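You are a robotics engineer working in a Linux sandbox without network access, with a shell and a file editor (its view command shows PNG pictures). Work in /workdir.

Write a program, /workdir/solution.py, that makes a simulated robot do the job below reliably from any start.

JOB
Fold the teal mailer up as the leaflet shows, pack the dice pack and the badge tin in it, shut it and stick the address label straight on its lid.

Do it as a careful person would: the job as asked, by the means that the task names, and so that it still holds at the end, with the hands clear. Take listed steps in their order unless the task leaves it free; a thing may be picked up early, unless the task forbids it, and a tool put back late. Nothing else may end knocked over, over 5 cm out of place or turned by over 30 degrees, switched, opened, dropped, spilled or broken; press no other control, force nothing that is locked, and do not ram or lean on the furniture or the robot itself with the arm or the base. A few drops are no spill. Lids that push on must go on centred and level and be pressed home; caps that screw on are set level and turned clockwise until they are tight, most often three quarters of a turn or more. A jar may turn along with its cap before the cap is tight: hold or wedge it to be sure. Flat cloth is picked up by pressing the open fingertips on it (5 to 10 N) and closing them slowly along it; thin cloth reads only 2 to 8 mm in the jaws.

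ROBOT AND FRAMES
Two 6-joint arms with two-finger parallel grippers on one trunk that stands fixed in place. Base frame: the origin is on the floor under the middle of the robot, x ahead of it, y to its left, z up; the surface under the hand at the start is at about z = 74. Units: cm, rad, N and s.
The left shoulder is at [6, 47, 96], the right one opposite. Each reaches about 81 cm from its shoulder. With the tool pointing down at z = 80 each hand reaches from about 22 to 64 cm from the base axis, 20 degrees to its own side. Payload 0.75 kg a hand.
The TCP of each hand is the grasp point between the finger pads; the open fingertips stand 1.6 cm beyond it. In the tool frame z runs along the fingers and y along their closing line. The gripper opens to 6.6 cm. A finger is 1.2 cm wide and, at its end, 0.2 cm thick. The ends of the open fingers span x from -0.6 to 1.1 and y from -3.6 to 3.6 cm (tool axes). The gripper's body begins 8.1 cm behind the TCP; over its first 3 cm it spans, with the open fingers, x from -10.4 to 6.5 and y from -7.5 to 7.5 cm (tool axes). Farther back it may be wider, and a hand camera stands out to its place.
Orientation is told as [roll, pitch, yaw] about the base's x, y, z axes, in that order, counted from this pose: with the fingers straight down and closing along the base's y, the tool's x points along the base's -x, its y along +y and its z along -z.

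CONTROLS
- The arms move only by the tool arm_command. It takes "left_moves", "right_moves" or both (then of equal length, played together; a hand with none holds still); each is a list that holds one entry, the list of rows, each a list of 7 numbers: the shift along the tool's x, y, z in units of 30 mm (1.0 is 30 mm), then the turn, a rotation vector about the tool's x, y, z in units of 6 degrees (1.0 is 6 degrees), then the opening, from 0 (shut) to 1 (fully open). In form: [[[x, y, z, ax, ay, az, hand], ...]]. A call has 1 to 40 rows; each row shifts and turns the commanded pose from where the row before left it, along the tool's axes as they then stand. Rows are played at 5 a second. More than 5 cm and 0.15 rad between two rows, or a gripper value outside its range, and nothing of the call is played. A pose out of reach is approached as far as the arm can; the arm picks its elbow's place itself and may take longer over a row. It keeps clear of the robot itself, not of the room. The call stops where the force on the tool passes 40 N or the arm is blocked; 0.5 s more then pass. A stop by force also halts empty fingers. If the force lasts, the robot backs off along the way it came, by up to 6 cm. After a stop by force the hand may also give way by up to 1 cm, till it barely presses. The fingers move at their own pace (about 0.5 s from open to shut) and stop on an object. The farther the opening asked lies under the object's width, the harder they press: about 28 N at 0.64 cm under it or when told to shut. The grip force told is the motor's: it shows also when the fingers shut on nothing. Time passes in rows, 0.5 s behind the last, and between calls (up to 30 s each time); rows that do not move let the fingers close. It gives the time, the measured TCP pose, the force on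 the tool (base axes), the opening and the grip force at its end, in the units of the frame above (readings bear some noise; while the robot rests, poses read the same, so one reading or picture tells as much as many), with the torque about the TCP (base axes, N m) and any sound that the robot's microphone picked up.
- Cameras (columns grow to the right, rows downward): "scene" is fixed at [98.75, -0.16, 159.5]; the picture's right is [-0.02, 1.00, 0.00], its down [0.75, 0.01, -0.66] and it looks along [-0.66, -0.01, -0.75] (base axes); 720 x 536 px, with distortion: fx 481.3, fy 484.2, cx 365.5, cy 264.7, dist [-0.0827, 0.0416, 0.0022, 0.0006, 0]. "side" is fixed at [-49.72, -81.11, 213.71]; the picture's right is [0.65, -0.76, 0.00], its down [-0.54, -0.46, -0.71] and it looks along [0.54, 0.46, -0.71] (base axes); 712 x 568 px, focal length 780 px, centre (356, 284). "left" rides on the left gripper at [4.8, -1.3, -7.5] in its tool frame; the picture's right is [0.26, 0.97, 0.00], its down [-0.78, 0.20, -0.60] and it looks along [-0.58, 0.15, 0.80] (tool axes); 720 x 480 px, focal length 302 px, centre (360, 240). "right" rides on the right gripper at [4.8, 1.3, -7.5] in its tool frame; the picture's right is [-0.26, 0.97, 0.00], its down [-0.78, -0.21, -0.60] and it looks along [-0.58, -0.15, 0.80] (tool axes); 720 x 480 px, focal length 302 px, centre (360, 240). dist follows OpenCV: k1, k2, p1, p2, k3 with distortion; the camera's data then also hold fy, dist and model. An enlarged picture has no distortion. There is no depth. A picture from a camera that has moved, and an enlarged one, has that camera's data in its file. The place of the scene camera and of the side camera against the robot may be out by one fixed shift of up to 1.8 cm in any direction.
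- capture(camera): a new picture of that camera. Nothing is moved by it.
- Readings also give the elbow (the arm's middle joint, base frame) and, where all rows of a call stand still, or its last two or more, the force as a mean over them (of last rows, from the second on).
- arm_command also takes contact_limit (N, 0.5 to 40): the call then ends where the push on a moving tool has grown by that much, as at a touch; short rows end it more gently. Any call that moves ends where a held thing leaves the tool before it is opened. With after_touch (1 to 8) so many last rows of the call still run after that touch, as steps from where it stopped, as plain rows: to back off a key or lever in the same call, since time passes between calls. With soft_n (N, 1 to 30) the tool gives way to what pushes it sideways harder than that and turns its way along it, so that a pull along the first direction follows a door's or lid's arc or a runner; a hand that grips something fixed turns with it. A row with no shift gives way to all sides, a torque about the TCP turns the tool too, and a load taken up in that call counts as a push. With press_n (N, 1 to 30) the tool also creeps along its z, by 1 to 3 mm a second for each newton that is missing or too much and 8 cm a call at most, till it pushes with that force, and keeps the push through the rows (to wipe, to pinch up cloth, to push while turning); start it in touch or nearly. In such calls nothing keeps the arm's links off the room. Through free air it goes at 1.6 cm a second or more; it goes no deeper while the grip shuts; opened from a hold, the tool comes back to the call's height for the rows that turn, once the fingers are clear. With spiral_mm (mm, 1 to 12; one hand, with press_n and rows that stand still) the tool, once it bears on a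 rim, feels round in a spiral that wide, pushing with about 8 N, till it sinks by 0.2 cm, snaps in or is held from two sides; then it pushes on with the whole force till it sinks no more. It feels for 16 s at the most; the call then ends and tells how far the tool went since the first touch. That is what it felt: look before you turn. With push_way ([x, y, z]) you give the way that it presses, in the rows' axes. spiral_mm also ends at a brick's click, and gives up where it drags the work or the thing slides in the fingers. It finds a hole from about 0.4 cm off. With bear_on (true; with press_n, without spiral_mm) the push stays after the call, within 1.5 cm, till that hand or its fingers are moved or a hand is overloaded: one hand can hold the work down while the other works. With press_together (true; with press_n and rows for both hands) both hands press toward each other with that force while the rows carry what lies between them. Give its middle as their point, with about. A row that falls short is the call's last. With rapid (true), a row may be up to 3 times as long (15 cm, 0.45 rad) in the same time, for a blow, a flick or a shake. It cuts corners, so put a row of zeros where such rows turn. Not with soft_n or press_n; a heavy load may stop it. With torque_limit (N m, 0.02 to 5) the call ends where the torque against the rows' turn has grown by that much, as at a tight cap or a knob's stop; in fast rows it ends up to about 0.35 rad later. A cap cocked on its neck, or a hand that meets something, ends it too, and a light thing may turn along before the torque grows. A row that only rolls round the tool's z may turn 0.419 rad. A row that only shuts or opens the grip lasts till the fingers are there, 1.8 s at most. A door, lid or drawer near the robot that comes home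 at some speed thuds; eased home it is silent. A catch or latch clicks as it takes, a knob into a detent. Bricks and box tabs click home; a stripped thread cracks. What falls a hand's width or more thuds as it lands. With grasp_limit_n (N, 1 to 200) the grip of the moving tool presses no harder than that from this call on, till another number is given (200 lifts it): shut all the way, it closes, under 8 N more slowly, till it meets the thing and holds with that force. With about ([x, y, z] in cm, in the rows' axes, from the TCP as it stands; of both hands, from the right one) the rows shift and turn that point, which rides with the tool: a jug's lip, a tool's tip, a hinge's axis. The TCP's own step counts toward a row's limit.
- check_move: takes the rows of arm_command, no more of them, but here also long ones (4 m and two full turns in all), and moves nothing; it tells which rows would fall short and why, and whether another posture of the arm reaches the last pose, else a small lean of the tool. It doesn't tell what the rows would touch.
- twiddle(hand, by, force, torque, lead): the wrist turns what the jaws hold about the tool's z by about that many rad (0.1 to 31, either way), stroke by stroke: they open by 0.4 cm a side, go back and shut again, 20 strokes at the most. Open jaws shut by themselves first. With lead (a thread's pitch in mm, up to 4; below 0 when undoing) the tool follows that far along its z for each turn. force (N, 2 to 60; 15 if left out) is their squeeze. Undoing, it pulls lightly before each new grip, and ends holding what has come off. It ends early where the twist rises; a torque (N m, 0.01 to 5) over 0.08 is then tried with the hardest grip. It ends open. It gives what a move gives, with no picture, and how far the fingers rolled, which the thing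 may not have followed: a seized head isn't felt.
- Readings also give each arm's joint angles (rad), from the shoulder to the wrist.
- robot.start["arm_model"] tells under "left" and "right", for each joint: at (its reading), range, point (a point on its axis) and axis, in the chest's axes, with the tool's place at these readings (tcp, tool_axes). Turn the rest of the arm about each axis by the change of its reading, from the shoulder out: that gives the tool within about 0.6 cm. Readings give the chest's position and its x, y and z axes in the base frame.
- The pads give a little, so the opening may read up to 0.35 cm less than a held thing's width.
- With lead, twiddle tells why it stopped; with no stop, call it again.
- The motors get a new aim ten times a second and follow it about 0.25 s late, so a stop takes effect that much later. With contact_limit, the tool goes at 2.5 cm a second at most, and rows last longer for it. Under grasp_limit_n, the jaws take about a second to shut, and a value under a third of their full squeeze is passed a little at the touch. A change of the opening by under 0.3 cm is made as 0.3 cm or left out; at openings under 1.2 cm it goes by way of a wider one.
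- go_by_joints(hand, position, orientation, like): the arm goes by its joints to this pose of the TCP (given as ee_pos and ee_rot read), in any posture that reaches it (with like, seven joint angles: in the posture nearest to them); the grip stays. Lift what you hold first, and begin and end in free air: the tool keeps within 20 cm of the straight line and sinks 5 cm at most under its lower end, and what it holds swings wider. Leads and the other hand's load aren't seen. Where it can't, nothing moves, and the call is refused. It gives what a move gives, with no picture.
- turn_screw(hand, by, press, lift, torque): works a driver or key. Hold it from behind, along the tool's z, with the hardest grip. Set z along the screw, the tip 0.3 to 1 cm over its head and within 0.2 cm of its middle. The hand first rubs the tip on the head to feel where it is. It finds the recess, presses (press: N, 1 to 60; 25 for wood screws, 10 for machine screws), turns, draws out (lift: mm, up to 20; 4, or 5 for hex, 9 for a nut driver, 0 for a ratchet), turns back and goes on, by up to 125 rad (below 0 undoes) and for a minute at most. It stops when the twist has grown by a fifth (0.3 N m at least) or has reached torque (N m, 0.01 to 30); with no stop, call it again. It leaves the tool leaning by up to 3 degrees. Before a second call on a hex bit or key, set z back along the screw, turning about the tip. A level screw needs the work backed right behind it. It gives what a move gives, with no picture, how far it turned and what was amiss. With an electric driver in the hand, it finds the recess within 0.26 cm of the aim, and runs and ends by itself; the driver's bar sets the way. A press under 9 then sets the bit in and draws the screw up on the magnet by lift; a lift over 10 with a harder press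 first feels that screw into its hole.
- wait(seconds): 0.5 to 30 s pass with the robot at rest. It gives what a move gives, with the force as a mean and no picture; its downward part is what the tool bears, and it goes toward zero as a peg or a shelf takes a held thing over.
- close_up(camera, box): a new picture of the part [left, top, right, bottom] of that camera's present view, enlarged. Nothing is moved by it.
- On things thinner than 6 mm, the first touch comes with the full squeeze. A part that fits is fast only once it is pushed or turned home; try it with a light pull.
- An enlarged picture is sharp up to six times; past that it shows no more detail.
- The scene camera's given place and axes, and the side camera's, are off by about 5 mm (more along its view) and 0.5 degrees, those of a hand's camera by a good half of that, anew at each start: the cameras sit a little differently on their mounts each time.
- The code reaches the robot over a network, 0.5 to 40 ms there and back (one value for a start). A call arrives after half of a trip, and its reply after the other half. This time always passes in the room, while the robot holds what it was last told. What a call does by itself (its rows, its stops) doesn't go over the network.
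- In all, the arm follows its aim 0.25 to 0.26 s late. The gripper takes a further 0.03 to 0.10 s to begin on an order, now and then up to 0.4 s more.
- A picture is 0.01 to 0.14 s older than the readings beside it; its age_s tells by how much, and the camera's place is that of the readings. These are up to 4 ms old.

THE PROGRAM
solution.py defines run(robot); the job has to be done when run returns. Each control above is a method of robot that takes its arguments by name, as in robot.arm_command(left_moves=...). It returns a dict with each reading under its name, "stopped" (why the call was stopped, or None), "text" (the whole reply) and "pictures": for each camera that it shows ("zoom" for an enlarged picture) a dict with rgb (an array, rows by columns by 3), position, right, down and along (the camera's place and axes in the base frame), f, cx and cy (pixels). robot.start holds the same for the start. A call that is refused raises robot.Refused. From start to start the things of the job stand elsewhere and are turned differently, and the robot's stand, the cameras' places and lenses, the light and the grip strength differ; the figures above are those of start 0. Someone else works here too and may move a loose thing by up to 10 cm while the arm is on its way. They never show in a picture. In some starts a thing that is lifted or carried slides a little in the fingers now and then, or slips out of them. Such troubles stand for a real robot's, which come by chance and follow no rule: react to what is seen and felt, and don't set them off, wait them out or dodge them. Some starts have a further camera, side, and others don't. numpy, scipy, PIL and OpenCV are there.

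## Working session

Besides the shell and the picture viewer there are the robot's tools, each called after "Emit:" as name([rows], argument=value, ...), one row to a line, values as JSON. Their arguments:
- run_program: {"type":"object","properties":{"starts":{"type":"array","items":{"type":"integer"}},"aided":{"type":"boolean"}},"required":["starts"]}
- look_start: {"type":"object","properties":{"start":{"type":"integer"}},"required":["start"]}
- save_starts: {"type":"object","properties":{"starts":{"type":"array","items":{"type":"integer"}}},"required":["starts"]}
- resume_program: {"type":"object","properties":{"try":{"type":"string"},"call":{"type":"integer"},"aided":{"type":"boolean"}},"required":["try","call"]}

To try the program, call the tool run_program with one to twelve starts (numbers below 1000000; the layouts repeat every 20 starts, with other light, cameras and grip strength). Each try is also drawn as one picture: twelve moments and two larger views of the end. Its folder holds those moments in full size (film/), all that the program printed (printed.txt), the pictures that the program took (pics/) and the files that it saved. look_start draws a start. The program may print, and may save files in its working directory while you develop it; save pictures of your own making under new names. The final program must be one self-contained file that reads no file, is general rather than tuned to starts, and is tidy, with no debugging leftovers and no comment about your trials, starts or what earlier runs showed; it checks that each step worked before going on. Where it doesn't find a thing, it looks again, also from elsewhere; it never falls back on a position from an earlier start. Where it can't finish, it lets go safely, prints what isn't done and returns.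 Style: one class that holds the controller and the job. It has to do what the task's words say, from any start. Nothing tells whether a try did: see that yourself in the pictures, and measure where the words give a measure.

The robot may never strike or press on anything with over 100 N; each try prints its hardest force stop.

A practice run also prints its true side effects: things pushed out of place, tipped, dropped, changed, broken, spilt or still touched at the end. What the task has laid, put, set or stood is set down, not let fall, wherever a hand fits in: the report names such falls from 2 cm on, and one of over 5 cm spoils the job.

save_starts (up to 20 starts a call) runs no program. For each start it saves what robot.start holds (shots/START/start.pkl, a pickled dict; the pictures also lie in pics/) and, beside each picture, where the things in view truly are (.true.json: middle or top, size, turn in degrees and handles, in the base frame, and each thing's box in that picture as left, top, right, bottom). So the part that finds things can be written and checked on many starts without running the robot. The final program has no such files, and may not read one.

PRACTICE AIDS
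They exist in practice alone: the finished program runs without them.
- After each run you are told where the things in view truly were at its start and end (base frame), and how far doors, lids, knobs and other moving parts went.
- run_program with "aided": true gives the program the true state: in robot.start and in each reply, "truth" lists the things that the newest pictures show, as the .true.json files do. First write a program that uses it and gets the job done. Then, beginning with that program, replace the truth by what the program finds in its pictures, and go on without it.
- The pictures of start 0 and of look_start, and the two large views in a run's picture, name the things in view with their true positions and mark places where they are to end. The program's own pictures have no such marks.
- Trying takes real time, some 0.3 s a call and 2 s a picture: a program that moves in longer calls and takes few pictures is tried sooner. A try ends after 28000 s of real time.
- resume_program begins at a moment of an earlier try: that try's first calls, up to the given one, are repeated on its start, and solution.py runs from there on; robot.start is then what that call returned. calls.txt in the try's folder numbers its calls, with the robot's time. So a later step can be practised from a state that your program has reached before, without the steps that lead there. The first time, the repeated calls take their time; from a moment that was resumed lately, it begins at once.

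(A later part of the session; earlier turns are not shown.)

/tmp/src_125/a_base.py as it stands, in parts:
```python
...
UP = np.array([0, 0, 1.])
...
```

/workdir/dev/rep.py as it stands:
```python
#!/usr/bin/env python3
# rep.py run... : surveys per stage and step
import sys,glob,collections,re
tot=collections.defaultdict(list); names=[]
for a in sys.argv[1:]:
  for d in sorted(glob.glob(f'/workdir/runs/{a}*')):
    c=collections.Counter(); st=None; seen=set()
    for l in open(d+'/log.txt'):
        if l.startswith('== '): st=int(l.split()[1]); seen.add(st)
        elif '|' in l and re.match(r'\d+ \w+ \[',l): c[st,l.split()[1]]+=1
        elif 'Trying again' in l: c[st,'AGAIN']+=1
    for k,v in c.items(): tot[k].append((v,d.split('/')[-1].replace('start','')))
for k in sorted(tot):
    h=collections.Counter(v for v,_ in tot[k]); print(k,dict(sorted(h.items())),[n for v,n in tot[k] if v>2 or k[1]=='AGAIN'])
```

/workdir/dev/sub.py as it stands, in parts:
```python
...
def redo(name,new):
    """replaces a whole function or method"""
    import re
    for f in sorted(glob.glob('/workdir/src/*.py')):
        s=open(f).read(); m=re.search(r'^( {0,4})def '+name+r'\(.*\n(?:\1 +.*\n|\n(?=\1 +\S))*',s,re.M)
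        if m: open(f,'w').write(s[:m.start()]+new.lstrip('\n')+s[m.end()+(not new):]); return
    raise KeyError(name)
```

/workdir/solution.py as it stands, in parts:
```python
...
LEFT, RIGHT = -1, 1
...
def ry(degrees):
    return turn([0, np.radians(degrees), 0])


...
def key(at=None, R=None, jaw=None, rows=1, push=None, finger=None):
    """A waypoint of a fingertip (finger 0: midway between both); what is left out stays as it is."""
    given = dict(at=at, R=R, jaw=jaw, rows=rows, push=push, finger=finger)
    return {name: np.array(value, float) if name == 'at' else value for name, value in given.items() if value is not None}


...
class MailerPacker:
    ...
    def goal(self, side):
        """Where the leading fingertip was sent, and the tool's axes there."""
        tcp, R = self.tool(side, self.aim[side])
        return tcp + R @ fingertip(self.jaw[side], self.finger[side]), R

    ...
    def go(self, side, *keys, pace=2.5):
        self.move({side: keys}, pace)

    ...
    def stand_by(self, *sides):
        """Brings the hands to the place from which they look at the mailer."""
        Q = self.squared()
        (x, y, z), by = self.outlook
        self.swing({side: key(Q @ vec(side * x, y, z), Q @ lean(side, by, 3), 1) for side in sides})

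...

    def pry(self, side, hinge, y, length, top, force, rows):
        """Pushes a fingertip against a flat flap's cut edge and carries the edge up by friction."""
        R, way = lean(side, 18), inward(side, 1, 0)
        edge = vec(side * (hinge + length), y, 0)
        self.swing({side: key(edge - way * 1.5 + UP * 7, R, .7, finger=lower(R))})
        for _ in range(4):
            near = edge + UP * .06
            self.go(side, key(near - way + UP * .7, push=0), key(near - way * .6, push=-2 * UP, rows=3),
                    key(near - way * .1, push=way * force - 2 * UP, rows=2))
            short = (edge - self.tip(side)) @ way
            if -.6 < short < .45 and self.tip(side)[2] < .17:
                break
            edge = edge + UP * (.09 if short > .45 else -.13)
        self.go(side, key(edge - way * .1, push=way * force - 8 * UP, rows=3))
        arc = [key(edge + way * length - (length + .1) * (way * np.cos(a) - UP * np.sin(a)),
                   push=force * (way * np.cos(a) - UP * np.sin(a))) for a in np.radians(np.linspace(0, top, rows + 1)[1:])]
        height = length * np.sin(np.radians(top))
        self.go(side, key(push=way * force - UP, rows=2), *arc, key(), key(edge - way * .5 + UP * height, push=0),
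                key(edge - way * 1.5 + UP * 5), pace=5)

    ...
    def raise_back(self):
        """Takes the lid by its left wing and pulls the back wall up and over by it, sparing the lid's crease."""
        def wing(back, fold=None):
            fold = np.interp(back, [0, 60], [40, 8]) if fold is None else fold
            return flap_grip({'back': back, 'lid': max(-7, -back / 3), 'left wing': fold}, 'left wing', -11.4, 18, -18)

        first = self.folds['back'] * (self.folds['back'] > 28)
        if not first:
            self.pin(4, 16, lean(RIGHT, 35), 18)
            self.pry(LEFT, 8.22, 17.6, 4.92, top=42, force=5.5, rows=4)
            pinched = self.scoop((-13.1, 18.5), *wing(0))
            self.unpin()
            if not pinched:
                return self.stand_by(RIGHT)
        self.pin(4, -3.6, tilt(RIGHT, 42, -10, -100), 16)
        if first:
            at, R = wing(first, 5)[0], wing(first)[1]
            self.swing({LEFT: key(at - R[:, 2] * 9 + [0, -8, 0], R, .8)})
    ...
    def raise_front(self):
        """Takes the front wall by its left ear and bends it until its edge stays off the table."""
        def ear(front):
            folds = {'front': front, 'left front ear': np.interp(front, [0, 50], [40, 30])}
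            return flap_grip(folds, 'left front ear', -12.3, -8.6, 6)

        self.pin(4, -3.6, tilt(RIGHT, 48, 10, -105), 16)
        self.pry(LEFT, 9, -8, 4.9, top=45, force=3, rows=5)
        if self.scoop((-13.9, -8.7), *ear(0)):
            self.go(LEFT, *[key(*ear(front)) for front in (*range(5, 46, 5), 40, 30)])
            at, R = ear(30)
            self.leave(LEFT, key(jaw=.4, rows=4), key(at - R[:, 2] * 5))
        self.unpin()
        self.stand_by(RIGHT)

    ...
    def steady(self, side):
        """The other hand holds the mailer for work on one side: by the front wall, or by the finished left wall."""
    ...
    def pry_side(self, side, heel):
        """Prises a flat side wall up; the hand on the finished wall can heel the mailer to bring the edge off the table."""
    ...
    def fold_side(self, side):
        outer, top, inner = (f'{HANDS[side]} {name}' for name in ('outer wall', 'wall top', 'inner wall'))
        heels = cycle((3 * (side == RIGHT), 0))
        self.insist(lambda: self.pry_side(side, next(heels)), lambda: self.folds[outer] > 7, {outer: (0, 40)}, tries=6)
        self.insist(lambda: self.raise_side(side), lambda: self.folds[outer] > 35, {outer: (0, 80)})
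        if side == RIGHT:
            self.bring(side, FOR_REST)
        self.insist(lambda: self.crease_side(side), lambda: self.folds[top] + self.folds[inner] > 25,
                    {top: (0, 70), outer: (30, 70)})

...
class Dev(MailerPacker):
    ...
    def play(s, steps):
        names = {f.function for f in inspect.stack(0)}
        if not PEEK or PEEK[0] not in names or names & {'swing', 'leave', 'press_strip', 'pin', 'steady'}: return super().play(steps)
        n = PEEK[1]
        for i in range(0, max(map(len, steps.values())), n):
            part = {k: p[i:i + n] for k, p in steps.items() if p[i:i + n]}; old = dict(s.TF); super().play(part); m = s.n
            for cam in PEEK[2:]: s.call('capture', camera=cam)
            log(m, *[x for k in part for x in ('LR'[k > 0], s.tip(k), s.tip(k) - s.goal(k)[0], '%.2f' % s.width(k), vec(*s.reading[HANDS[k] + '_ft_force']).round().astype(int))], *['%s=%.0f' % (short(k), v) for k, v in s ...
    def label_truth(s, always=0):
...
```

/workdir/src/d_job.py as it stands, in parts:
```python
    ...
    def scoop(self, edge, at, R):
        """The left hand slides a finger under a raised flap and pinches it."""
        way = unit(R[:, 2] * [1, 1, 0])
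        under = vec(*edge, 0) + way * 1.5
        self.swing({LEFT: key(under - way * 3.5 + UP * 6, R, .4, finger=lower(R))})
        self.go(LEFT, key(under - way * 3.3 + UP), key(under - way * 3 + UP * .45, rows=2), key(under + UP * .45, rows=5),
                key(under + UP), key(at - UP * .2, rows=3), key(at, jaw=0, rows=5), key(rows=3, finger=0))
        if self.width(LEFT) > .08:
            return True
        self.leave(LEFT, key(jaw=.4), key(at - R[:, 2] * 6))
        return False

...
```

```bash
cd /workdir; dev/s 131 | cut -c1-250; python3 dev/rep.py 131 | grep -vE "\{1: [0-9]+\} \[\]"
```

```text
131_start180 OK 0:1 1:0 2:3 3:3 4:3 5:2 6:3 7:1 8:2 9:4 10:1 11:2 12:2 13:2 14:2 END 397 t 1111.4 ['391 label off [0.0 0.2] -0.9 true [0.0 0.3 -0.1 0.0]']
131_start181 OK 0:1 1:2 2:3 3:3 4:3 5:2 6:3 7:1 8:2 9:4 10:1 11:2 12:2 13:2 14:2 END 445 t 1188.7 ['439 label off [0.1 0.3] -0.4 true [0 0.4 -0.1 -1.0]']
      [1] the badge tin was missed
131_start182 OK 0:1 1:0 2:2 3:3 4:3 5:2 6:3 7:1 8:2 9:4 10:1 11:2 12:2 13:2 14:2 END 385 t 1086.8 ['379 label off [-0.2 0.2] 0.6 true [-0.2 0.5 -0.1 1.0]']
131_start183 OK 0:1 1:0 2:2 3:3 4:3 5:2 6:3 7:1 8:2 9:4 10:1 11:2 12:2 13:2 14:2 END 392 t 1114.2 ['386 label off [0.0 0.4] -0.3 true [-0.1 0.7 -0.1 0.0]']
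131_start84 OK 0:1 1:0 2:2 3:3 4:3 5:2 6:3 7:1 8:2 9:4 10:1 11:2 12:2 13:2 14:2 END 397 t 1113.9 ['391 label off [-0.1 0.2] -1.3 true [-0.1 0.3 -0.1 -1.0]']
131_start85 OK 0:1 1:0 2:2 3:3 4:3 5:2 6:3 7:1 8:2 9:4 10:1 11:2 12:2 13:2 14:2 END 387 t 1126.6 ['381 label off [0.1 0.2] -0.7 true [-0.1 0.3 -0.1 0.0]']
131_start86 OK 0:1 1:0 2:3 3:3 4:3 5:2 6:3 7:1 8:2 9:4 10:1 11:2 12:2 13:2 14:2 END 392 t 1126.0 ['386 label off [-0.1 0.1] 0.1 true [-0.1 0 -0.1 1.0]']
131_start87 OK 0:1 1:0 2:3 3:3 4:3 5:2 6:3 7:1 8:2 9:4 10:1 11:2 12:2 13:2 14:2 END 389 t 1118.5 ['383 label off [0.1 0.2] -0.3 true [-0.1 0.5 -0.1 0.0]']
131_start96 FAIL 0:1 1:0 2:2 3:3 4:3 5:2 6:6 END 226 t 536.1 []
      [6] Not done: raising the left wall locking the left wall folding the right ears raising th
131_start97 OK 0:1 1:0 2:2 3:3 4:3 5:2 6:3 7:1 8:2 9:4 10:1 11:2 12:2 13:2 14:2 END 383 t 1097.8 ['377 label off [-0.1 0.4] -0.3 true [-0.2 0.1 -0.1 -1.0]']
131_start98 OK 0:1 1:1 2:2 3:3 4:4 5:2 6:3 7:1 8:2 9:4 10:1 11:2 12:2 13:2 14:2 END 438 t 1227.6 ['432 label off [0 0.1] -0.4 true [-0.3 0.3 -0.1 -1.0]']
      [4] 146 STOP row 9 (left hand):  40  scoop<raise_front<fold_front
131_start99 OK 0:1 1:0 2:2 3:3 4:3 5:2 6:3 7:1 8:2 9:4 10:1 11:2 12:2 13:2 14:2 END 394 t 1102.0 ['388 label off [0.0 0.1] 0.0 true [0.0 0.2 -0.1 0.0]']
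(1, 'AGAIN') {1: 1} ['131_181']
(2, 'drag') {1: 8, 2: 4} []
(4, 'AGAIN') {1: 1} ['131_98']
(6, 'leave') {2: 11} []
(6, 'pry_side') {1: 11, 6: 1} ['131_96']
(9, 'leave') {2: 11} []
(11, 'look_inside') {2: 11} []
(12, 'leave') {2: 11} []
(14, 'leave') {2: 11} []
```

```bash
cd /workdir && dev/l 131_start96 0 6 | cut -c1-200; a=$(dev/l 131_start96 6 6 | grep "^==" | sed -e 's/.*@//' | cut -d' ' -f1); dev/rd 131_start96 $a 226 | grep pry | cut -c1-200; grep -n "def pry_side" -A22 src/d_job.py
```

```text
/workdir/runs/131_start96
== 0 finding the mailer @0 t=0 cpu=0
19 cal agree 0.90 edges [156 135 154 182 125 122 137 109 160 203] box [33.2 6.8 -94.5] gauge [-0.3 0.1 0.5]
22 calibrate [0 0 -0.1] 491 97 3 |
== 1 making room @22 t=42 cpu=12
24   pack met 0.97 [-0.3 0.0 0.4]
26   pack met 0.96 [-0.3 0 0.6]
28   tin met 0.91 [-0.2 0.1 0.0]
30   tin met 0.96 [-0.2 0.2 0.0]
== 2 laying the mailer square @31 t=57 cpu=13
40 drag [0.0 0 0.3] 496 95 3 |
53 cal agree 0.85 edges [218 208 121 112 165 167 137 131] box [32.8 3.0 -91.5] gauge [-0.3 0.1 0.5]
56 calibrate [0 -0.1 -0.2] 482 95 4 |
== 3 folding the back wall @56 t=115 cpu=30
80 raise_back [0 0 -0.5] 347 94 1 | bw 62/48 l 1/2 lbe -3/0 rbe -2/0
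91 drag [0.1 0.0 0.1] 367 94 2 | bw 60/48 l -1/2 lbe -1/0 rbe -1/0
105 set_back [0.0 0 -0.6] 443 95 4 | bw 95/96 l 3/2 lbe -43/-38 rbe -42/-38
== 4 folding the front wall @105 t=256 cpu=44
116 drag [0.0 0 -0.1] 403 95 2 | bw 87/96
132 raise_front [-0.1 0.0 -0.2] 386 97 2 | fw 18/17 bw 87/88 lfe 20/20
150 set_front [0.0 0 -0.5] 534 99 4 | fw 92/92 lfe -25/-28 rfe -27/-28
== 5 folding the left ears @150 t=384 cpu=52
155 fold_ears_in [0.0 0 0.2] 244 83 5 |
166 fold_ears [0 0.0 0.3] 247 98 4 | bw 80/81 lfe 87/88 lbe 81/81
== 6 raising the left wall @166 t=434 cpu=58
175 pry_side [0.1 0 -0.6] 248 98 4 | low -1/1
184 pry_side [-0.1 0 0.3] 249 98 4 | low -0/1
193 pry_side [0.2 -0.1 0.1] 256 96 3 | low -0/1
202 pry_side [0 0 0] 255 98 3 | low -0/1
211 pry_side [0.0 0.0 -0.1] 259 97 2 | low -0/1
220 pry_side [0.0 0.1 -0.3] 256 97 3 | low -1/1
PRINT Not done: raising the left wall locking the left wall folding the right ears raising th
END 226 t 536.1
167 pry_side 440 | L w6.61 F 8 -5 -5 @ -15.4 -7.0 16.0 e -0.1 0.0 -0.0 | R w0.17 F 1 3 4 @ 5.8 -5.5 3.7 e 0.4 0.1 0.1
169 pry 444 | L w4.69 F -6 9 5 @ -21.6 -0.3 -0.0 e 0.1 -0.3 -0.1 | R w0.17 F 1 1 6 @ 5.8 -5.5 3.7 e 0.5 0.1 0.1
170 pry 446 | L w4.65 F -2 7 9 @ -21.5 -0.2 -0.1 e 0.1 -0.2 -0.1 | R w0.17 F 2 2 5 @ 5.9 -5.5 3.6 e 0.6 0.1 0.0
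171 pry 449 | L w4.58 F 2 -2 5 @ -22.9 -0.0 5.2 e 0.1 -0.0 0.2 | R w0.17 F 1 1 5 @ 5.9 -5.5 3.6 e 0.6 0.1 0.0
172 pry_side 450 | L w4.58 F 0 -0 6 @ -23.0 0.0 5.1 e 0.1 0.0 0.1 | R w0.17 F 1 2 5 @ 5.9 -5.5 3.6 e 0.6 0.1 0.0
176 pry_side 454 | L w6.61 F 11 -6 -4 @ -15.1 -7.1 16.1 e -0.0 0.0 0.1 | R w0.17 F 1 0 4 @ 5.8 -5.6 3.6 e 0.6 0.1 0.0
178 pry 459 | L w4.65 F -7 10 5 @ -21.6 -0.4 -0.1 e 0.1 -0.4 -0.1 | R w0.17 F 1 -1 6 @ 5.8 -5.6 3.6 e 0.6 0.1 0.0
179 pry 460 | L w4.65 F -6 8 10 @ -21.5 -0.4 -0.1 e 0.1 -0.4 -0.1 | R w0.17 F 1 -0 5 @ 5.9 -5.6 3.6 e 0.6 0.0 0.0
180 pry 464 | L w4.58 F 2 -1 5 @ -23.0 -0.1 5.2 e 0.0 -0.1 0.2 | R w0.17 F 0 0 5 @ 5.9 -5.6 3.6 e 0.6 0.0 0.0
181 pry_side 465 | L w4.58 F 1 -1 5 @ -23.0 -0.1 5.1 e 0.0 -0.1 0.1 | R w0.17 F 1 1 5 @ 5.9 -5.6 3.6 e 0.6 0.0 0.0
185 pry_side 468 | L w6.61 F 9 -4 -4 @ -15.1 -6.9 16.0 e -0.1 -0.0 -0.0 | R w0.17 F -0 -1 6 @ 5.8 -5.5 3.6 e 0.6 0.0 0.0
187 pry 473 | L w4.69 F -8 11 5 @ -21.6 -0.4 -0.1 e 0.1 -0.4 -0.1 | R w0.17 F -0 -0 7 @ 5.8 -5.5 3.6 e 0.6 0.0 0.0
188 pry 474 | L w4.65 F -4 8 10 @ -21.6 -0.4 -0.2 e 0.1 -0.4 -0.2 | R w0.17 F 0 -1 6 @ 5.8 -5.4 3.6 e 0.6 0.1 0.0
189 pry 478 | L w4.58 F 2 -0 4 @ -23.1 0.1 5.1 e -0.0 0.1 0.1 | R w0.17 F 0 -0 6 @ 5.8 -5.4 3.6 e 0.6 0.1 0.0
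190 pry_side 479 | L w4.58 F 1 -1 5 @ -23.1 0.1 5.0 e -0.1 0.1 0.0 | R w0.17 F 0 0 6 @ 5.8 -5.4 3.6 e 0.6 0.1 0.0
194 pry_side 482 | L w6.61 F 8 -6 -3 @ -15.1 -7.3 16.0 e -0.0 0.0 0.0 | R w0.17 F 1 -2 6 @ 5.8 -5.6 3.6 e 0.7 0.1 -0.0
196 pry 487 | L w4.69 F -8 10 5 @ -21.7 -0.3 -0.0 e -0.0 -0.3 -0.1 | R w0.17 F -0 -0 5 @ 5.8 -5.6 3.6 e 0.7 0.1 -0.0
197 pry 488 | L w4.65 F -2 7 12 @ -21.6 -0.3 -0.1 e 0.1 -0.3 -0.1 | R w0.17 F 0 -1 6 @ 5.8 -5.6 3.6 e 0.7 0.1 -0.0
198 pry 492 | L w4.58 F 1 -1 5 @ -23.1 -0.0 5.2 e 0.0 -0.0 0.2 | R w0.17 F 1 -0 6 @ 5.8 -5.6 3.7 e 0.7 0.1 0.1
199 pry_side 493 | L w4.58 F 2 -1 6 @ -23.1 -0.1 5.1 e -0.0 -0.1 0.1 | R w0.17 F 0 -1 6 @ 5.8 -5.6 3.7 e 0.7 0.1 0.1
203 pry_side 497 | L w6.61 F 9 -6 -3 @ -15.0 -7.2 15.9 e -0.0 -0.1 -0.1 | R w0.17 F -0 -1 5 @ 5.8 -5.5 3.7 e 0.7 0.1 0.1
205 pry 501 | L w4.69 F -6 9 3 @ -21.6 -0.3 -0.1 e 0.1 -0.3 -0.2 | R w0.17 F -1 -1 8 @ 5.8 -5.5 3.7 e 0.7 0.1 0.1
206 pry 502 | L w4.65 F -2 6 12 @ -21.6 -0.3 -0.1 e 0.1 -0.3 -0.1 | R w0.17 F 1 -2 5 @ 5.8 -5.4 3.7 e 0.7 0.2 0.1
207 pry 506 | L w4.58 F 2 -2 5 @ -23.1 -0.2 5.1 e -0.1 -0.2 0.1 | R w0.17 F 0 -1 6 @ 5.8 -5.4 3.7 e 0.7 0.2 0.1
208 pry_side 507 | L w4.58 F 1 -0 6 @ -23.1 -0.2 5.1 e -0.1 -0.2 0.1 | R w0.17 F 0 -0 5 @ 5.8 -5.4 3.7 e 0.7 0.2 0.1
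212 pry_side 511 | L w6.61 F 9 -5 -3 @ -14.9 -7.3 16.0 e -0.1 -0.1 -0.0 | R w0.17 F -0 -2 6 @ 5.8 -5.6 3.7 e 0.7 0.1 0.1
214 pry 515 | L w4.69 F -9 10 6 @ -21.5 -0.5 -0.1 e 0.1 -0.5 -0.2 | R w0.17 F -0 -2 7 @ 5.9 -5.5 3.7 e 0.7 0.2 0.1
215 pry 516 | L w4.62 F -6 10 11 @ -21.5 -0.4 -0.1 e 0.1 -0.4 -0.1 | R w0.17 F 0 -2 5 @ 5.9 -5.5 3.7 e 0.7 0.2 0.1
216 pry 520 | L w4.58 F 1 -1 6 @ -23.1 -0.2 5.0 e -0.0 -0.2 0.0 | R w0.17 F 0 -2 5 @ 5.9 -5.5 3.7 e 0.8 0.2 0.1
217 pry_side 521 | L w4.58 F 1 -0 5 @ -23.1 -0.2 5.0 e -0.0 -0.2 0.0 | R w0.17 F -1 -1 6 @ 5.9 -5.5 3.7 e 0.8 0.2 0.1
276:    def pry_side(self, side, heel):
277-        """Prises a flat side wall up; the hand on the finished wall can heel the mailer to bring the edge off the table."""
278-        self.steady(side)
279-        upright = self.goal(-side)[1]
280-        self.go(-side, key(R=ry(-heel) @ upright, rows=2))
281-        self.pry(side, 9.33, 0, 12.24, top=48, force=3, rows=9)
282-        self.go(-side, key(R=upright, rows=2))
283-        self.stand_by(side)
284-
285-    def raise_side(self, side):
286-        self.steady(side)
287-        if side == RIGHT and (self.folds['lid'] > 3 or self.folds['right outer wall'] > 25):
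288-            self.straighten_lid()
289-        self.take_side(side, 89)
290-        self.wait(2)
291-        self.leave(side, key(on_side(side, 72, 6.5), lean(side, 15, 15)), key(on_side(side, 55, 7.5), lean(side, 32), .6),
292-                   key(on_side(side, 48, 15)))
293-        self.folds[HANDS[side] + ' outer wall'] = 50
294-
295-    def crease_side(self, side):
296-        """Clamps the inner wall right above the wall's top strip and bends the strip's outer crease."""
297-        self.steady(side)
298-        self.take_side(side, 72)
```

```bash
cd /workdir && for r in 131_start97 131_start99 131_start84 131_start85 131_start86 131_start180 117_start166; do echo $r; a=$(dev/l $r 6 6 | grep "^==" | sed -e 's/.*@//' | cut -d' ' -f1); dev/rd $r $a $((a+24)) L | grep pry | cut -c1-200; dev/l $r 6 6 | grep pry_side; done; dev/l 131_start98 4 4;  dev/rd 131_start98 138 150
```

```text
131_start97
160 pry_side 432 | L w6.59 F 7 -4 -5 @ -15.6 -6.6 15.6 e -0.2 0.3 -0.4
162 pry 437 | L w4.68 F -9 10 10 @ -21.7 0.4 -0.1 e -0.1 0.4 -0.1
163 pry 438 | L w4.60 F -5 10 18 @ -21.7 0.4 -0.1 e -0.0 0.4 -0.1
164 pry 442 | L w4.60 F -0 -1 4 @ -22.9 0.1 4.8 e 0.2 0.1 -0.2
165 pry_side 443 | L w4.60 F -4 2 3 @ -23.0 0.1 4.7 e 0.1 0.1 -0.3
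168 pry_side [0 0 0] 259 97 3 | low 12/12
131_start99
166 pry_side 438 | L w6.56 F 8 -4 -4 @ -15.5 -6.8 16.2 e -0.1 -0.0 0.2
168 pry 442 | L w4.78 F -3 8 4 @ -21.8 -0.2 0.2 e -0.1 -0.2 0.1
169 pry 444 | L w4.76 F -9 10 3 @ -21.7 -0.3 0.1 e -0.0 -0.3 0.2
170 pry 445 | L w4.72 F -7 10 8 @ -21.7 -0.3 -0.1 e -0.1 -0.3 0.1
171 pry 449 | L w4.66 F 2 -0 4 @ -23.2 -0.1 5.3 e -0.1 -0.1 0.4
172 pry_side 450 | L w4.66 F 1 -1 4 @ -23.1 -0.1 5.2 e -0.1 -0.1 0.3
175 pry_side [0 -0.2 0.6] 245 97 5 | low 11/12
131_start84
168 pry_side 442 | L w6.59 F 7 -4 -4 @ -15.5 -6.8 15.9 e -0.0 0.3 -0.1
170 pry 446 | L w4.68 F -11 11 4 @ -21.6 0.0 -0.1 e 0.0 0.0 -0.1
171 pry 448 | L w4.64 F -11 12 13 @ -21.6 0.0 -0.0 e 0.1 0.0 -0.0
172 pry 451 | L w4.60 F 1 -1 5 @ -23.0 0.3 5.5 e 0.1 0.3 0.5
173 pry_side 452 | L w4.60 F 1 -1 6 @ -23.0 0.3 5.4 e 0.1 0.3 0.4
176 pry_side [0.0 -0.2 0] 248 96 5 | low 10/11
131_start85
161 pry_side 444 | L w6.58 F 5 -3 -4 @ -15.4 -7.2 15.9 e -0.0 0.0 -0.1
163 pry 448 | L w4.68 F -9 12 9 @ -21.7 0.1 0.1 e -0.1 0.1 0.1
164 pry 449 | L w4.65 F -9 12 16 @ -21.8 0.1 0.0 e -0.1 0.1 0.0
165 pry 453 | L w4.59 F 3 -2 4 @ -23.1 0.1 5.0 e -0.0 0.1 0.0
166 pry_side 454 | L w4.59 F 0 0 5 @ -23.1 0.0 4.9 e -0.0 0.0 -0.1
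169 pry_side [-0.1 -0.2 0.5] 240 97 4 | low 12/12
131_start86
172 pry_side 457 | L w6.59 F 7 -5 -4 @ -15.6 -7.3 16.0 e -0.0 -0.1 -0.0
174 pry 461 | L w4.71 F -9 11 6 @ -21.6 -0.2 0.0 e 0.0 -0.2 -0.0
175 pry 462 | L w4.65 F -9 12 13 @ -21.6 -0.1 0.0 e 0.0 -0.1 0.0
176 pry 466 | L w4.60 F 2 -2 4 @ -22.8 -0.1 5.2 e 0.3 -0.1 0.2
177 pry_side 467 | L w4.60 F 1 -2 5 @ -22.7 -0.1 5.1 e 0.3 -0.1 0.1
180 pry_side [0 0.0 0.8] 250 95 7 | low 11/13
131_start180
174 pry_side 449 | L w6.59 F 7 -5 -4 @ -15.3 -7.2 16.2 e -0.0 -0.3 0.2
176 pry 454 | L w4.70 F -7 9 4 @ -21.7 -0.5 -0.0 e -0.0 -0.5 -0.1
177 pry 455 | L w4.64 F -5 7 9 @ -21.7 -0.5 -0.1 e 0.0 -0.5 -0.1
178 pry 458 | L w4.58 F 3 -2 5 @ -22.9 -0.0 5.1 e 0.2 -0.0 0.1
179 pry_side 459 | L w4.58 F 2 -2 5 @ -22.9 -0.1 5.0 e 0.2 -0.1 -0.0
182 pry_side [0.0 -0.1 -0.2] 281 92 15 | low 11/12
117_start166
173 pry_side 453 | L w6.61 F 7 -4 -5 @ -15.3 -7.4 16.1 e 0.1 -0.4 0.1
175 pry 458 | L w4.70 F -7 10 5 @ -21.7 -0.7 0.1 e 0.0 -0.7 0.0
176 pry 459 | L w4.64 F -4 8 10 @ -21.6 -0.7 -0.0 e 0.0 -0.7 -0.0
177 pry 462 | L w4.61 F 0 0 5 @ -23.0 -0.6 5.2 e 0.1 -0.6 0.2
178 pry_side 463 | L w4.61 F -1 0 4 @ -23.0 -0.6 5.2 e 0.1 -0.6 0.2
182 pry_side 467 | L w6.61 F 10 -5 -3 @ -15.1 -7.2 16.1 e 0.1 -0.4 0.1
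184 pry 472 | L w4.61 F -6 5 5 @ -20.5 -1.1 0.4 e 1.2 -1.1 0.3
185 pry 474 | L w4.70 F -8 11 8 @ -21.6 -0.8 0.0 e 0.0 -0.8 0.1
186 pry 475 | L w4.68 F -1 5 4 @ -21.6 -0.7 0.1 e 0.1 -0.7 0.1
187 pry 478 | L w4.61 F 1 -1 5 @ -22.9 -0.5 5.2 e 0.1 -0.5 0.2
188 pry_side 479 | L w4.61 F 2 -1 6 @ -23.0 -0.6 5.2 e 0.1 -0.6 0.2
192 pry_side 483 | L w6.61 F 8 -4 -4 @ -14.9 -7.6 16.0 e 0.1 -0.6 0.0
194 pry 488 | L w4.70 F -8 11 5 @ -21.6 -0.8 0.0 e 0.1 -0.8 -0.0
195 pry 489 | L w4.64 F -1 6 11 @ -21.6 -0.7 -0.0 e 0.1 -0.7 -0.0
196 pry 492 | L w4.61 F 2 -1 5 @ -22.9 -0.5 5.3 e 0.2 -0.5 0.3
181 pry_side [0.1 0 0.0] 254 94 9 | low 0/1
191 pry_side [0 0.1 -0.5] 254 95 6 | low -0/1
200 pry_side [0.1 -0.1 -0.4] 261 95 6 | low 12/12
/workdir/runs/131_start98
== 4 folding the front wall @127 t=310 cpu=48
138 drag [0 0.0 0.3] 372 92 2 | bw 88/95
146 STOP row 9 (left hand): the force on the tool passed its limit at 40  scoop<raise_front<fold_front
PRINT Trying again: the arm stopped: stopped in row 9 (left hand): the force on the tool passed its limit at 4
157 fold_front [0.0 0.0 0.2] 374 96 3 | fw 0/0 bw 87/88 lfe 19/18
173 raise_front [0.1 0.2 0.3] 370 96 3 | fw 17/17 lfe 23/21
193 set_front [0.1 0.1 -0.7] 500 98 7 | fw 94/94 lfe -34/-35 rfe -26/-35
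139 swing 339 | L w6.58 F 7 -4 -3 @ -15.2 -6.7 16.0 e -0.1 -0.1 -0.0 | R w0.00 F -3 -4 3 @ 7.8 -5.3 7.8 e -0.2 0.3 0.3
140 pin 341 | L w6.58 F 7 -4 -3 @ -15.2 -6.7 16.0 e -0.1 -0.0 -0.0 | R w0.00 F -2 -0 21 @ 4.0 -3.5 0.5 e -0.0 0.1 0.2
141 swing 344 | L w4.58 F -7 8 3 @ -15.3 -8.2 6.9 e 0.1 -0.2 -0.1 | R w0.00 F -1 -0 20 @ 4.0 -3.5 0.5 e -0.0 0.1 0.2
142 pry 346 | L w4.66 F -9 14 10 @ -14.1 -8.2 0.0 e -0.1 -0.2 -0.0 | R w0.00 F -1 0 21 @ 4.0 -3.5 0.5 e 0.0 0.1 0.1
143 pry 347 | L w4.63 F -8 14 18 @ -14.0 -8.2 0.1 e -0.0 -0.2 0.1 | R w0.00 F -1 0 21 @ 4.0 -3.5 0.5 e 0.0 0.1 0.1
144 pry 349 | L w4.58 F 8 -8 -6 @ -15.3 -7.9 5.0 e 0.1 0.1 -0.0 | R w0.00 F -2 -1 21 @ 4.0 -3.5 0.5 e 0.0 0.1 0.1
145 swing 355 | L w2.68 F 7 -5 -8 @ -15.7 -8.8 6.1 e 0.2 0.1 0.1 | R w0.00 F -1 0 21 @ 4.0 -3.5 0.5 e -0.0 0.1 0.1
146 scoop 357 | L w2.66 F 1 0 3 @ -14.5 -8.7 1.3 e -3.0 -0.1 -1.1 | R w0.00 F -2 -2 1 @ 4.0 -3.5 0.6 e -0.0 0.1 0.2
147 jump 358 | L w2.66 F 6 -4 -10 @ -14.5 -8.9 1.3 e -0.1 -0.1 0.0 | R w0.00 F -2 -1 1 @ 3.9 -3.5 0.6 e -0.1 0.1 0.3
148 jump 359 | L w2.66 F 6 -3 -10 @ -14.5 -8.9 1.3 e -0.1 -0.1 0.0 | R w0.00 F 5 5 -2 @ 4.0 -3.6 0.6 e 0.1 -0.1 -0.0
149 withdraw 362 | L w3.97 F -1 -0 -7 @ -19.0 -9.6 16.8 e -4.5 -0.8 15.5 | R w0.00 F 3 5 -3 @ 4.0 -3.7 0.6 e 0.1 -0.2 -0.0
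150 withdraw 366 | L w3.97 F 1 -0 -7 @ -19.0 -9.6 16.8 e -4.5 -0.9 15.6 | R w1.30 F 1 2 -8 @ 8.6 -4.7 15.5 e 4.7 -1.2 14.9
```

```bash
cd /workdir && PEEK=pry,2,left dev/mk 6 6 131_start96 && sed -i 's/self.folds\[outer\] > 7, {outer: (0, 40)}, tries=6)/self.folds[outer] > 7, {outer: (0, 40)}, tries=1); raise RuntimeError("end")/' solution.py && grep -c 'RuntimeError("end")' solution.py
```

```text
131_start96 call 166
1
```

Emit:
resume_program(try="131_start96", call=166, aided=true)

```text
start 96: the program ran to its end; ended at 466 s after 38 calls; force stops 0; side effects: none; picture: runs/132_start96/film.png
truly, at the start (base frame, cm): teal mailer middle [33.5, 6.7, 74.1], turned -95.0 degrees; dice pack middle [35.8, 42.8, 74.9], turned -21.0 degrees; teal mailer inside top [33.8, 6.7, 74.3], turned -95.0 degrees; badge tin middle [61.4, 44.0, 74.8], turned -141.0 degrees; address label middle [37.2, -42.1, 81.5], turned -81.0 degrees; teal mailer right outer wall middle [32.4, -5.6, 74.1], turned to -0.0 degrees (shut 90.0, open 0.0); teal mailer right back ear middle [40.7, -5.3, 74.1], turned to 0.0 degrees (shut 90.0, open 0.0); teal mailer right wall top middle [32.1, -8.8, 74.1], turned to 0.0 degrees (shut 90.0, open 0.0); teal mailer right inner wall middle [31.9, -12.1, 74.1], turned to 0.0 degrees (shut 90.0, open 0.0); teal mailer right front ear middle [24.3, -3.9, 74.1], turned to -0.0 degrees (shut 90.0, open 0.0); teal mailer back wall middle [41.8, 6.0, 74.1], turned to -0.0 degrees (shut 90.0, open 0.0); teal mailer right lid wing middle [49.1, -5.0, 74.1], turned to 0.0 degrees (shut 90.0, open 0.0); teal mailer front wall middle [25.2, 7.4, 74.1], turned to 0.0 degrees (shut 90.0, open 0.0); teal mailer lid middle [49.9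, 5.3, 74.1], turned to -0.0 degrees (shut 90.0, open 0.0); teal mailer left inner wall middle [35.0, 25.4, 74.1], turned to 0.0 degrees (shut 90.0, open 0.0); teal mailer left wall top middle [34.8, 22.2, 74.1], turned to 0.0 degrees (shut 90.0, open 0.0)
truly, at the end (base frame, cm): teal mailer middle [38.9, 0.0, 74.1], turned -90.0 degrees; dice pack middle [35.8, 42.8, 74.9], turned -21.0 degrees; teal mailer inside top [39.3, 0.0, 74.3], turned -90.0 degrees; badge tin middle [61.4, 44.0, 74.8], turned -141.0 degrees; address label middle [37.2, -42.1, 81.5], turned -81.0 degrees; teal mailer right lid wing middle [45.9, -10.4, 85.2], turned to 0.3 degrees (shut 90.0, open 0.0); teal mailer left lid wing middle [46.0, 10.3, 85.2], turned to 2.4 degrees (shut 90.0, open 0.0); teal mailer right front ear middle [32.2, -11.0, 76.9], turned to -28.1 degrees (shut 90.0, open 0.0); teal mailer right inner wall middle [38.7, -18.8, 74.3], turned to 0.1 degrees (shut 90.0, open 0.0); teal mailer left inner wall middle [39.0, 18.8, 74.3], turned to 0.4 degrees (shut 90.0, open 0.0); teal mailer right wall top middle [38.7, -15.6, 74.2], turned to 1.2 degrees (shut 90.0, open 0.0); label feeder middle [42.0, -41.4, 77.7], turned -81.0 degrees; teal mailer left wall top middle [39.0, 15.6, 74.2], turned to 0.2 degrees (shut 90.0, open 0.0); teal mailer left front ear middle [35.8, 9.1, 77.0], turned to 88.5 degrees (shut 90.0, open 0.0); teal mailer right outer wall middle [38.8, -12.3, 74.2], turned to 0.2 degrees (shut 90.0, open 0.0); teal mailer left back ear middle [42.4, 9.3, 77.3], turned to 81.1 degrees (shut 90.0, open 0.0)
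truly, parts that move: teal mailer right outer wall turns from 90 (shut) to 0 (open) degrees: -0 at the start, -3.7 to 0.3 on the way, 0.2 at the end; teal mailer right back ear turns from 90 (shut) to 0 (open) degrees: 0 at the start, -76.2 to 0.2 on the way, -38.1 at the end; teal mailer right wall top turns from 90 (shut) to 0 (open) degrees: 0 at the start, -0.6 to 1.7 on the way, 1.2 at the end; teal mailer right inner wall turns from 90 (shut) to 0 (open) degrees: 0 at the start, 0 to 2.6 on the way, 0.1 at the end; teal mailer right front ear turns from 90 (shut) to 0 (open) degrees: -0 at the start, -60.5 to 0.7 on the way, -28.1 at the end; teal mailer back wall turns from 90 (shut) to 0 (open) degrees: -0 at the start, -0.1 to 162 on the way, 81 at the end; teal mailer right lid wing turns from 90 (shut) to 0 (open) degrees: 0 at the start, 0 to 0.4 on the way, 0.3 at the end; teal mailer front wall turns from 90 (shut) to 0 (open) degrees: 0 at the start, 0 to 157.7 on the way, 89.2 at the end
```

```bash
cd /workdir && dev/l . | cut -c1-200; ls runs/132*/pics | grep png | tr '\n' ' '
```

```text
/workdir/runs/132_start96
== 6 raising the left wall @166 t=434 cpu=0
169 L [-22.9 -0.2 2.9] [-0.1 -0.2 0.1] 4.58 [-1 2 4] 
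171 L [-22.4 -0.1 0.6] [0 -0.1 0.1] 4.58 [-8 5 6] 
173 L [-22.3 -0.2 0.0] [-0.1 -0.2 0] 4.58 [-7 5 5] 
175 L [-21.5 -0.3 0] [0.1 -0.3 -0.1] 4.69 [-6 9 5] 
177 L [-21.6 -0.2 -0.1] [0.1 -0.2 -0.2] 4.65 [-7 9 6] 
179 L [-21.5 -0.2 -0.1] [0.2 -0.2 -0.1] 4.65 [-5 8 8] 
181 L [-21.5 -0.3 -0.1] [0.2 -0.3 -0.1] 4.69 [-7 9 4] 
183 L [-21.2 -0.2 2.4] [0.3 -0.2 0.1] 4.65 [0 4 -8] liw=6 lwt=6 low=6 
185 L [-20.5 -0.2 4.5] [0.4 -0.2 0.0] 4.65 [2 3 -9] liw=10 lwt=11 low=12 
187 L [-18.7 -0.6 6.7] [1.1 -0.6 0.2] 4.58 [0 -1 -8] liw=0 lwt=0 low=1 
189 L [-17.5 -0.6 8.5] [0.9 -0.6 0.1] 4.58 [1 0 -8] 
191 L [-16.8 -0.7 9.2] [0.8 -0.7 0] 4.58 [2 0 -9] 
193 L [-23.1 -0.1 5.1] [0 -0.1 0.1] 4.58 [2 -1 6] 
198 pry_side [0.0 0 -0.7] 253 98 3 | low 0/1
PRINT Not done: raising the left wall (the card does not stay as it should).
END 204 t 466.1
200_right.png 204_left.png 206_left.png 208_left.png 210_left.png 212_left.png 214_left.png 216_left.png 218_left.png 220_left.png 222_left.png 224_left.png 226_left.png 229_left.png 232_left.png 233_right.png 
```

```bash
cd /workdir && cat dev/m | head -30; dev/m 132_start96 3 500 210_left 214_left 216_left 218_left 220_left 222_left
```

```text
#!/usr/bin/env python3
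import sys,glob,cv2,numpy as np,os
# usage: m run cols scale [crop=x0,y0,x1,y1] names...
d=sorted(glob.glob('/workdir/runs/*'))[-1] if sys.argv[1]=='.' else glob.glob(f'/workdir/runs/{sys.argv[1]}*')[0]
cols=int(sys.argv[2]); w=int(sys.argv[3]); args=sys.argv[4:]; crop=None
if args[0].startswith('crop='): crop=list(map(int,args.pop(0)[5:].split(',')))
a=[]
for n in args:
    for f in sorted(glob.glob(f'{d}/{n}*.png' if '/' in n else f'{d}/pics/{n}*.png')):
        im=cv2.imread(f)
        if crop: im=im[crop[1]:crop[3],crop[0]:crop[2]]
        hh=a[0].shape[0] if a else int(w*im.shape[0]/im.shape[1])
        im=cv2.resize(im,(w,hh),interpolation=cv2.INTER_AREA if w<im.shape[1] else cv2.INTER_CUBIC); cv2.putText(im,os.path.basename(f)[:-4],(3,14),0,.5,(0,0,255),1); a.append(im)
while len(a)%cols: a.append(a[0]*0)
cv2.imwrite('/workdir/v/a.png',np.vstack([np.hstack(a[i:i+cols]) for i in range(0,len(a),cols)]))
```

View /workdir/v/a.png

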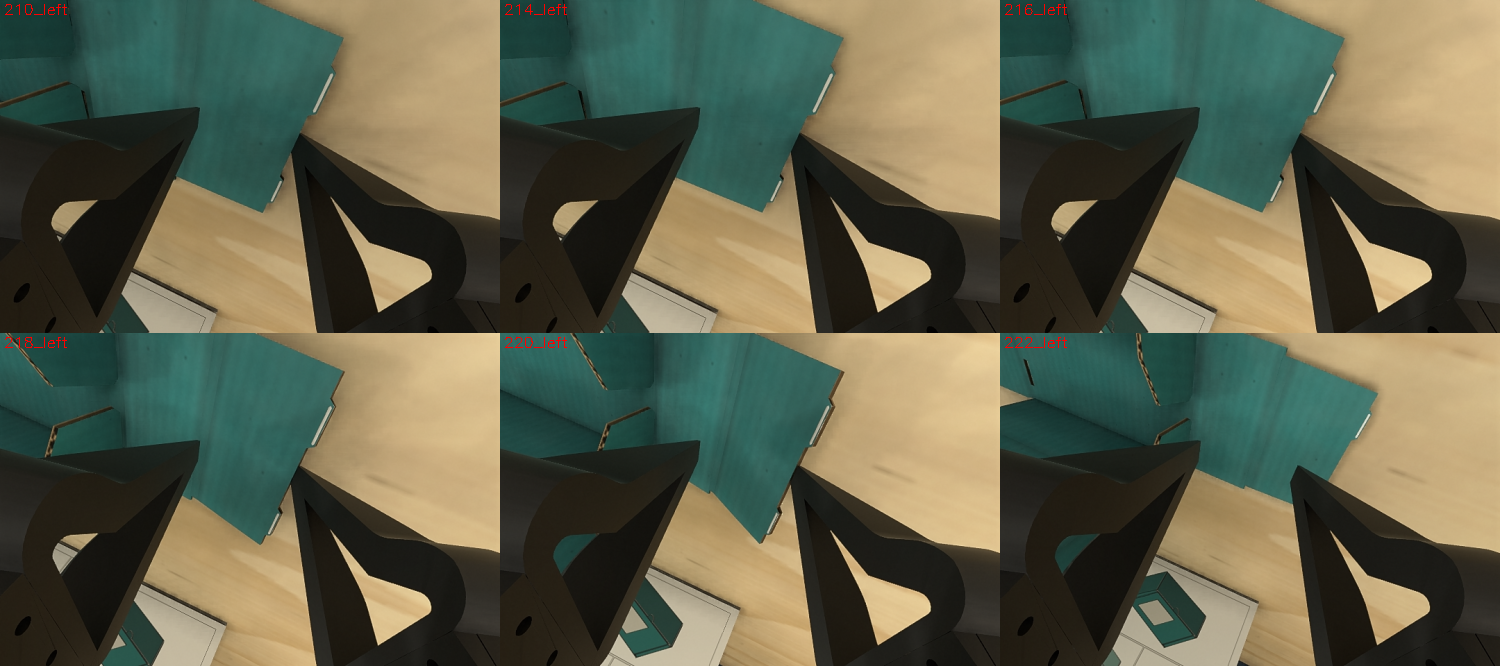

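```bash
cd /workdir && cat > /tmp/e.py <<'EOF'
import sys; sys.path.insert(0,'dev'); from sub import *
sub('''    def pry(self, side, hinge, y, length, top, force, rows):
        """Pushes a fingertip against a flat flap's cut edge and carries the edge up by friction."""''',
'''    def pry(self, side, hinge, y, length, force, angles):
        """Pushes a fingertip against a flat flap's cut edge and carries the edge through the angles by friction."""''')
sub('''for a in np.radians(np.linspace(0, top, rows + 1)[1:])]
        height = length * np.sin(np.radians(top))''','''for a in np.radians(angles)]
        height = length * np.sin(np.radians(angles[-1]))''')
sub("self.pry(LEFT, 8.22, 17.6, 4.92, top=42, force=5.5, rows=4)","self.pry(LEFT, 8.22, 17.6, 4.92, 5.5, np.linspace(10.5, 42, 4))")
sub("self.pry(LEFT, 9, -8, 4.9, top=45, force=3, rows=5)","self.pry(LEFT, 9, -8, 4.9, 3, np.linspace(9, 45, 5))")
redo('pry_side','''    def pry_side(self, side, heel):
        """Prises a flat side wall up, once its edge is off the table: by heeling the mailer, or lifted and eased down."""
        self.steady(side)
        upright = self.goal(-side)[1]
        self.go(-side, key(R=ry(-heel) @ upright, rows=2))
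        if not heel:
            self.pry(side, 9.33, 0, 12.24, 2.5, (4, 8, 11, 9, 7, 5, 4, 3))
        self.pry(side, 9.33, 0, 12.24, 3, np.linspace(5.3, 48, 9))
        self.go(-side, key(R=upright, rows=2))
        self.stand_by(side)
''')
EOF
python3 /tmp/e.py; PEEK=pry,3,left dev/mk 6 6 131_start96 && sed -i 's/self.folds\[outer\] > 7, {outer: (0, 40)}, tries=6)/self.folds[outer] > 7, {outer: (0, 40)}, tries=1); raise RuntimeError("end")/; s/if abs(v - old.get(k, 0)) > 1.5\]/if abs(v - old.get(k, 0)) > .3]/; s/%s=%.0f/%s=%.1f/' solution.py
```

```text
131_start96 call 166
```

Emit:
resume_program(try="131_start96", call=166, aided=true)

```text
start 96: the program ran to its end; ended at 475 s after 49 calls; force stops 0; side effects: none; picture: runs/133_start96/film.png
truly, at the start (base frame, cm): teal mailer middle [33.5, 6.7, 74.1], turned -95.0 degrees; dice pack middle [35.8, 42.8, 74.9], turned -21.0 degrees; teal mailer inside top [33.8, 6.7, 74.3], turned -95.0 degrees; badge tin middle [61.4, 44.0, 74.8], turned -141.0 degrees; address label middle [37.2, -42.1, 81.5], turned -81.0 degrees; teal mailer right outer wall middle [32.4, -5.6, 74.1], turned to -0.0 degrees (shut 90.0, open 0.0); teal mailer right back ear middle [40.7, -5.3, 74.1], turned to 0.0 degrees (shut 90.0, open 0.0); teal mailer right wall top middle [32.1, -8.8, 74.1], turned to 0.0 degrees (shut 90.0, open 0.0); teal mailer right inner wall middle [31.9, -12.1, 74.1], turned to 0.0 degrees (shut 90.0, open 0.0); teal mailer right front ear middle [24.3, -3.9, 74.1], turned to -0.0 degrees (shut 90.0, open 0.0); teal mailer back wall middle [41.8, 6.0, 74.1], turned to -0.0 degrees (shut 90.0, open 0.0); teal mailer right lid wing middle [49.1, -5.0, 74.1], turned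 to 0.0 degrees (shut 90.0, open 0.0); teal mailer front wall middle [25.2, 7.4, 74.1], turned to 0.0 degrees (shut 90.0, open 0.0); teal mailer lid middle [49.9, 5.3, 74.1], turned to -0.0 degrees (shut 90.0, open 0.0); teal mailer left inner wall middle [35.0, 25.4, 74.1], turned to 0.0 degrees (shut 90.0, open 0.0); teal mailer left wall top middle [34.8, 22.2, 74.1], turned to 0.0 degrees (shut 90.0, open 0.0)
truly, at the end (base frame, cm): teal mailer middle [38.8, 0.0, 74.1], turned -90.0 degrees; dice pack middle [35.8, 42.8, 74.9], turned -21.0 degrees; teal mailer inside top [39.2, 0.0, 74.3], turned -90.0 degrees; badge tin middle [61.4, 44.0, 74.8], turned -141.0 degrees; address label middle [37.2, -42.1, 81.5], turned -81.0 degrees; teal mailer right lid wing middle [45.9, -10.4, 85.2], turned to 0.3 degrees (shut 90.0, open 0.0); teal mailer left lid wing middle [45.9, 10.3, 85.2], turned to 2.4 degrees (shut 90.0, open 0.0); teal mailer left inner wall middle [38.9, 18.6, 76.2], turned to -0.3 degrees (shut 90.0, open 0.0); teal mailer right front ear middle [32.2, -11.1, 76.9], turned to -28.0 degrees (shut 90.0, open 0.0); teal mailer right inner wall middle [38.8, -18.8, 74.3], turned to 0.1 degrees (shut 90.0, open 0.0); teal mailer left wall top middle [38.9, 15.4, 75.5], turned to -0.6 degrees (shut 90.0, open 0.0); teal mailer right wall top middle [38.8, -15.6, 74.2], turned to 1.2 degrees (shut 90.0, open 0.0); label feeder middle [42.0, -41.4, 77.7], turned -81.0 degrees; teal mailer left front ear middle [35.8, 9.0, 77.0], turned to 88.5 degrees (shut 90.0, open 0.0); teal mailer right outer wall middle [38.8, -12.3, 74.2], turned to 0.2 degrees (shut 90.0, open 0.0); teal mailer left outer wall middle [38.9, 12.2, 74.8], turned to 12.8 degrees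 (shut 90.0, open 0.0)
truly, parts that move: teal mailer right outer wall turns from 90 (shut) to 0 (open) degrees: -0 at the start, -0 to 0.3 on the way, 0.2 at the end; teal mailer right back ear turns from 90 (shut) to 0 (open) degrees: 0 at the start, -38.2 to 0 on the way, -38.1 at the end; teal mailer right wall top turns from 90 (shut) to 0 (open) degrees: 0 at the start, 0 to 1.2 on the way, 1.2 at the end; teal mailer right inner wall turns from 90 (shut) to 0 (open) degrees: 0 at the start, 0 to 0.2 on the way, 0.1 at the end; teal mailer right front ear turns from 90 (shut) to 0 (open) degrees: -0 at the start, -28.1 to -0 on the way, -28 at the end; teal mailer back wall turns from 90 (shut) to 0 (open) degrees: -0 at the start, -0 to 81 on the way, 81 at the end; teal mailer right lid wing turns from 90 (shut) to 0 (open) degrees: 0 at the start, 0 to 0.3 on the way, 0.3 at the end; teal mailer front wall turns from 90 (shut) to 0 (open) degrees: 0 at the start, 0 to 89.4 on the way, 89.1 at the end
```

```bash
cd /workdir && dev/l . | cut -c1-200
```

```text
/workdir/runs/133_start96
== 6 raising the left wall @166 t=434 cpu=0
169 L [-22.5 -0.1 0.9] [0.0 -0.1 0.1] 4.58 [-1 1 5] 
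171 L [-22.3 -0.2 0.0] [-0.1 -0.2 0] 4.58 [-6 5 5] 
173 L [-21.6 -0.3 0] [0.1 -0.3 -0.1] 4.65 [-8 8 4] liw=0.6 lwt=0.6 
175 L [-21.6 -0.3 -0.1] [0.1 -0.3 -0.1] 4.62 [-1 5 10] liw=0.2 lwt=0.1 
177 L [-21.4 0 1.0] [0.2 0 0.1] 4.69 [5 1 -9] liw=2.3 lwt=2.6 low=2.8 
179 L [-21.2 -0.1 2.2] [0.3 -0.1 0.2] 4.65 [4 2 5] liw=4.8 lwt=5.3 low=5.8 
181 L [-21.4 -0.2 1.1] [0.3 -0.2 0.2] 4.65 [4 2 6] liw=4.4 lwt=4.4 low=1.5 
183 L [-22.0 -0.1 0.8] [0.1 -0.1 0.1] 4.58 [11 -6 -8] liw=1.0 lwt=0.9 low=0.7 
185 L [-23.0 -0.1 5.0] [0.1 -0.1 0] 4.58 [7 -5 -8] 
188 L [-22.5 -0.2 0.8] [0.0 -0.2 0.1] 4.58 [0 1 4] 
190 L [-22.2 -0.3 0.0] [0 -0.3 0] 4.58 [-5 5 5] 
192 L [-21.4 -0.3 0.1] [0.3 -0.3 0.0] 4.65 [-8 8 5] 
194 L [-21.4 -0.4 -0.1] [0.3 -0.4 -0.1] 4.62 [-3 6 11] low=0 
196 L [-21.3 -0.2 1.3] [0.3 -0.2 0.2] 4.65 [1 5 -8] liw=3.2 lwt=3.6 low=4.0 
198 L [-20.2 -0.3 4.7] [0.6 -0.3 0.2] 4.62 [1 2 -7] liw=9.9 lwt=10.9 low=14.2 
200 L [-18.4 -0.6 7.6] [0.7 -0.6 0.2] 4.62 [2 0 -9] low=30.5 
202 L [-17.0 -0.6 9.2] [0.6 -0.6 0.0] 4.62 [2 -1 -10] liw=9.1 lwt=10.0 low=41.2 fw=89.1 
204 L [-23.0 -0.2 5.2] [0.1 -0.2 0.2] 4.58 [2 -1 5] liw=-0.3 lwt=-0.7 low=12.8 
209 pry_side [0.0 -0.1 -0.3] 255 97 4 | low 12/13
PRINT Not done: raising the left wall (end).
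END 215 t 474.6
```

```bash
cd /workdir && cat > /tmp/e.py <<'EOF'
import sys; sys.path.insert(0,'dev'); from sub import *
sub("key(under - way * 3 + UP * .45, rows=2), key(under + UP * .45, rows=5)","key(under - way * 3 + UP * .6, rows=2), key(under + UP * .6, rows=5)")
EOF
python3 /tmp/e.py; dev/mk 6 7 131_start96 s184
```

```text
131_start96 call 184
```

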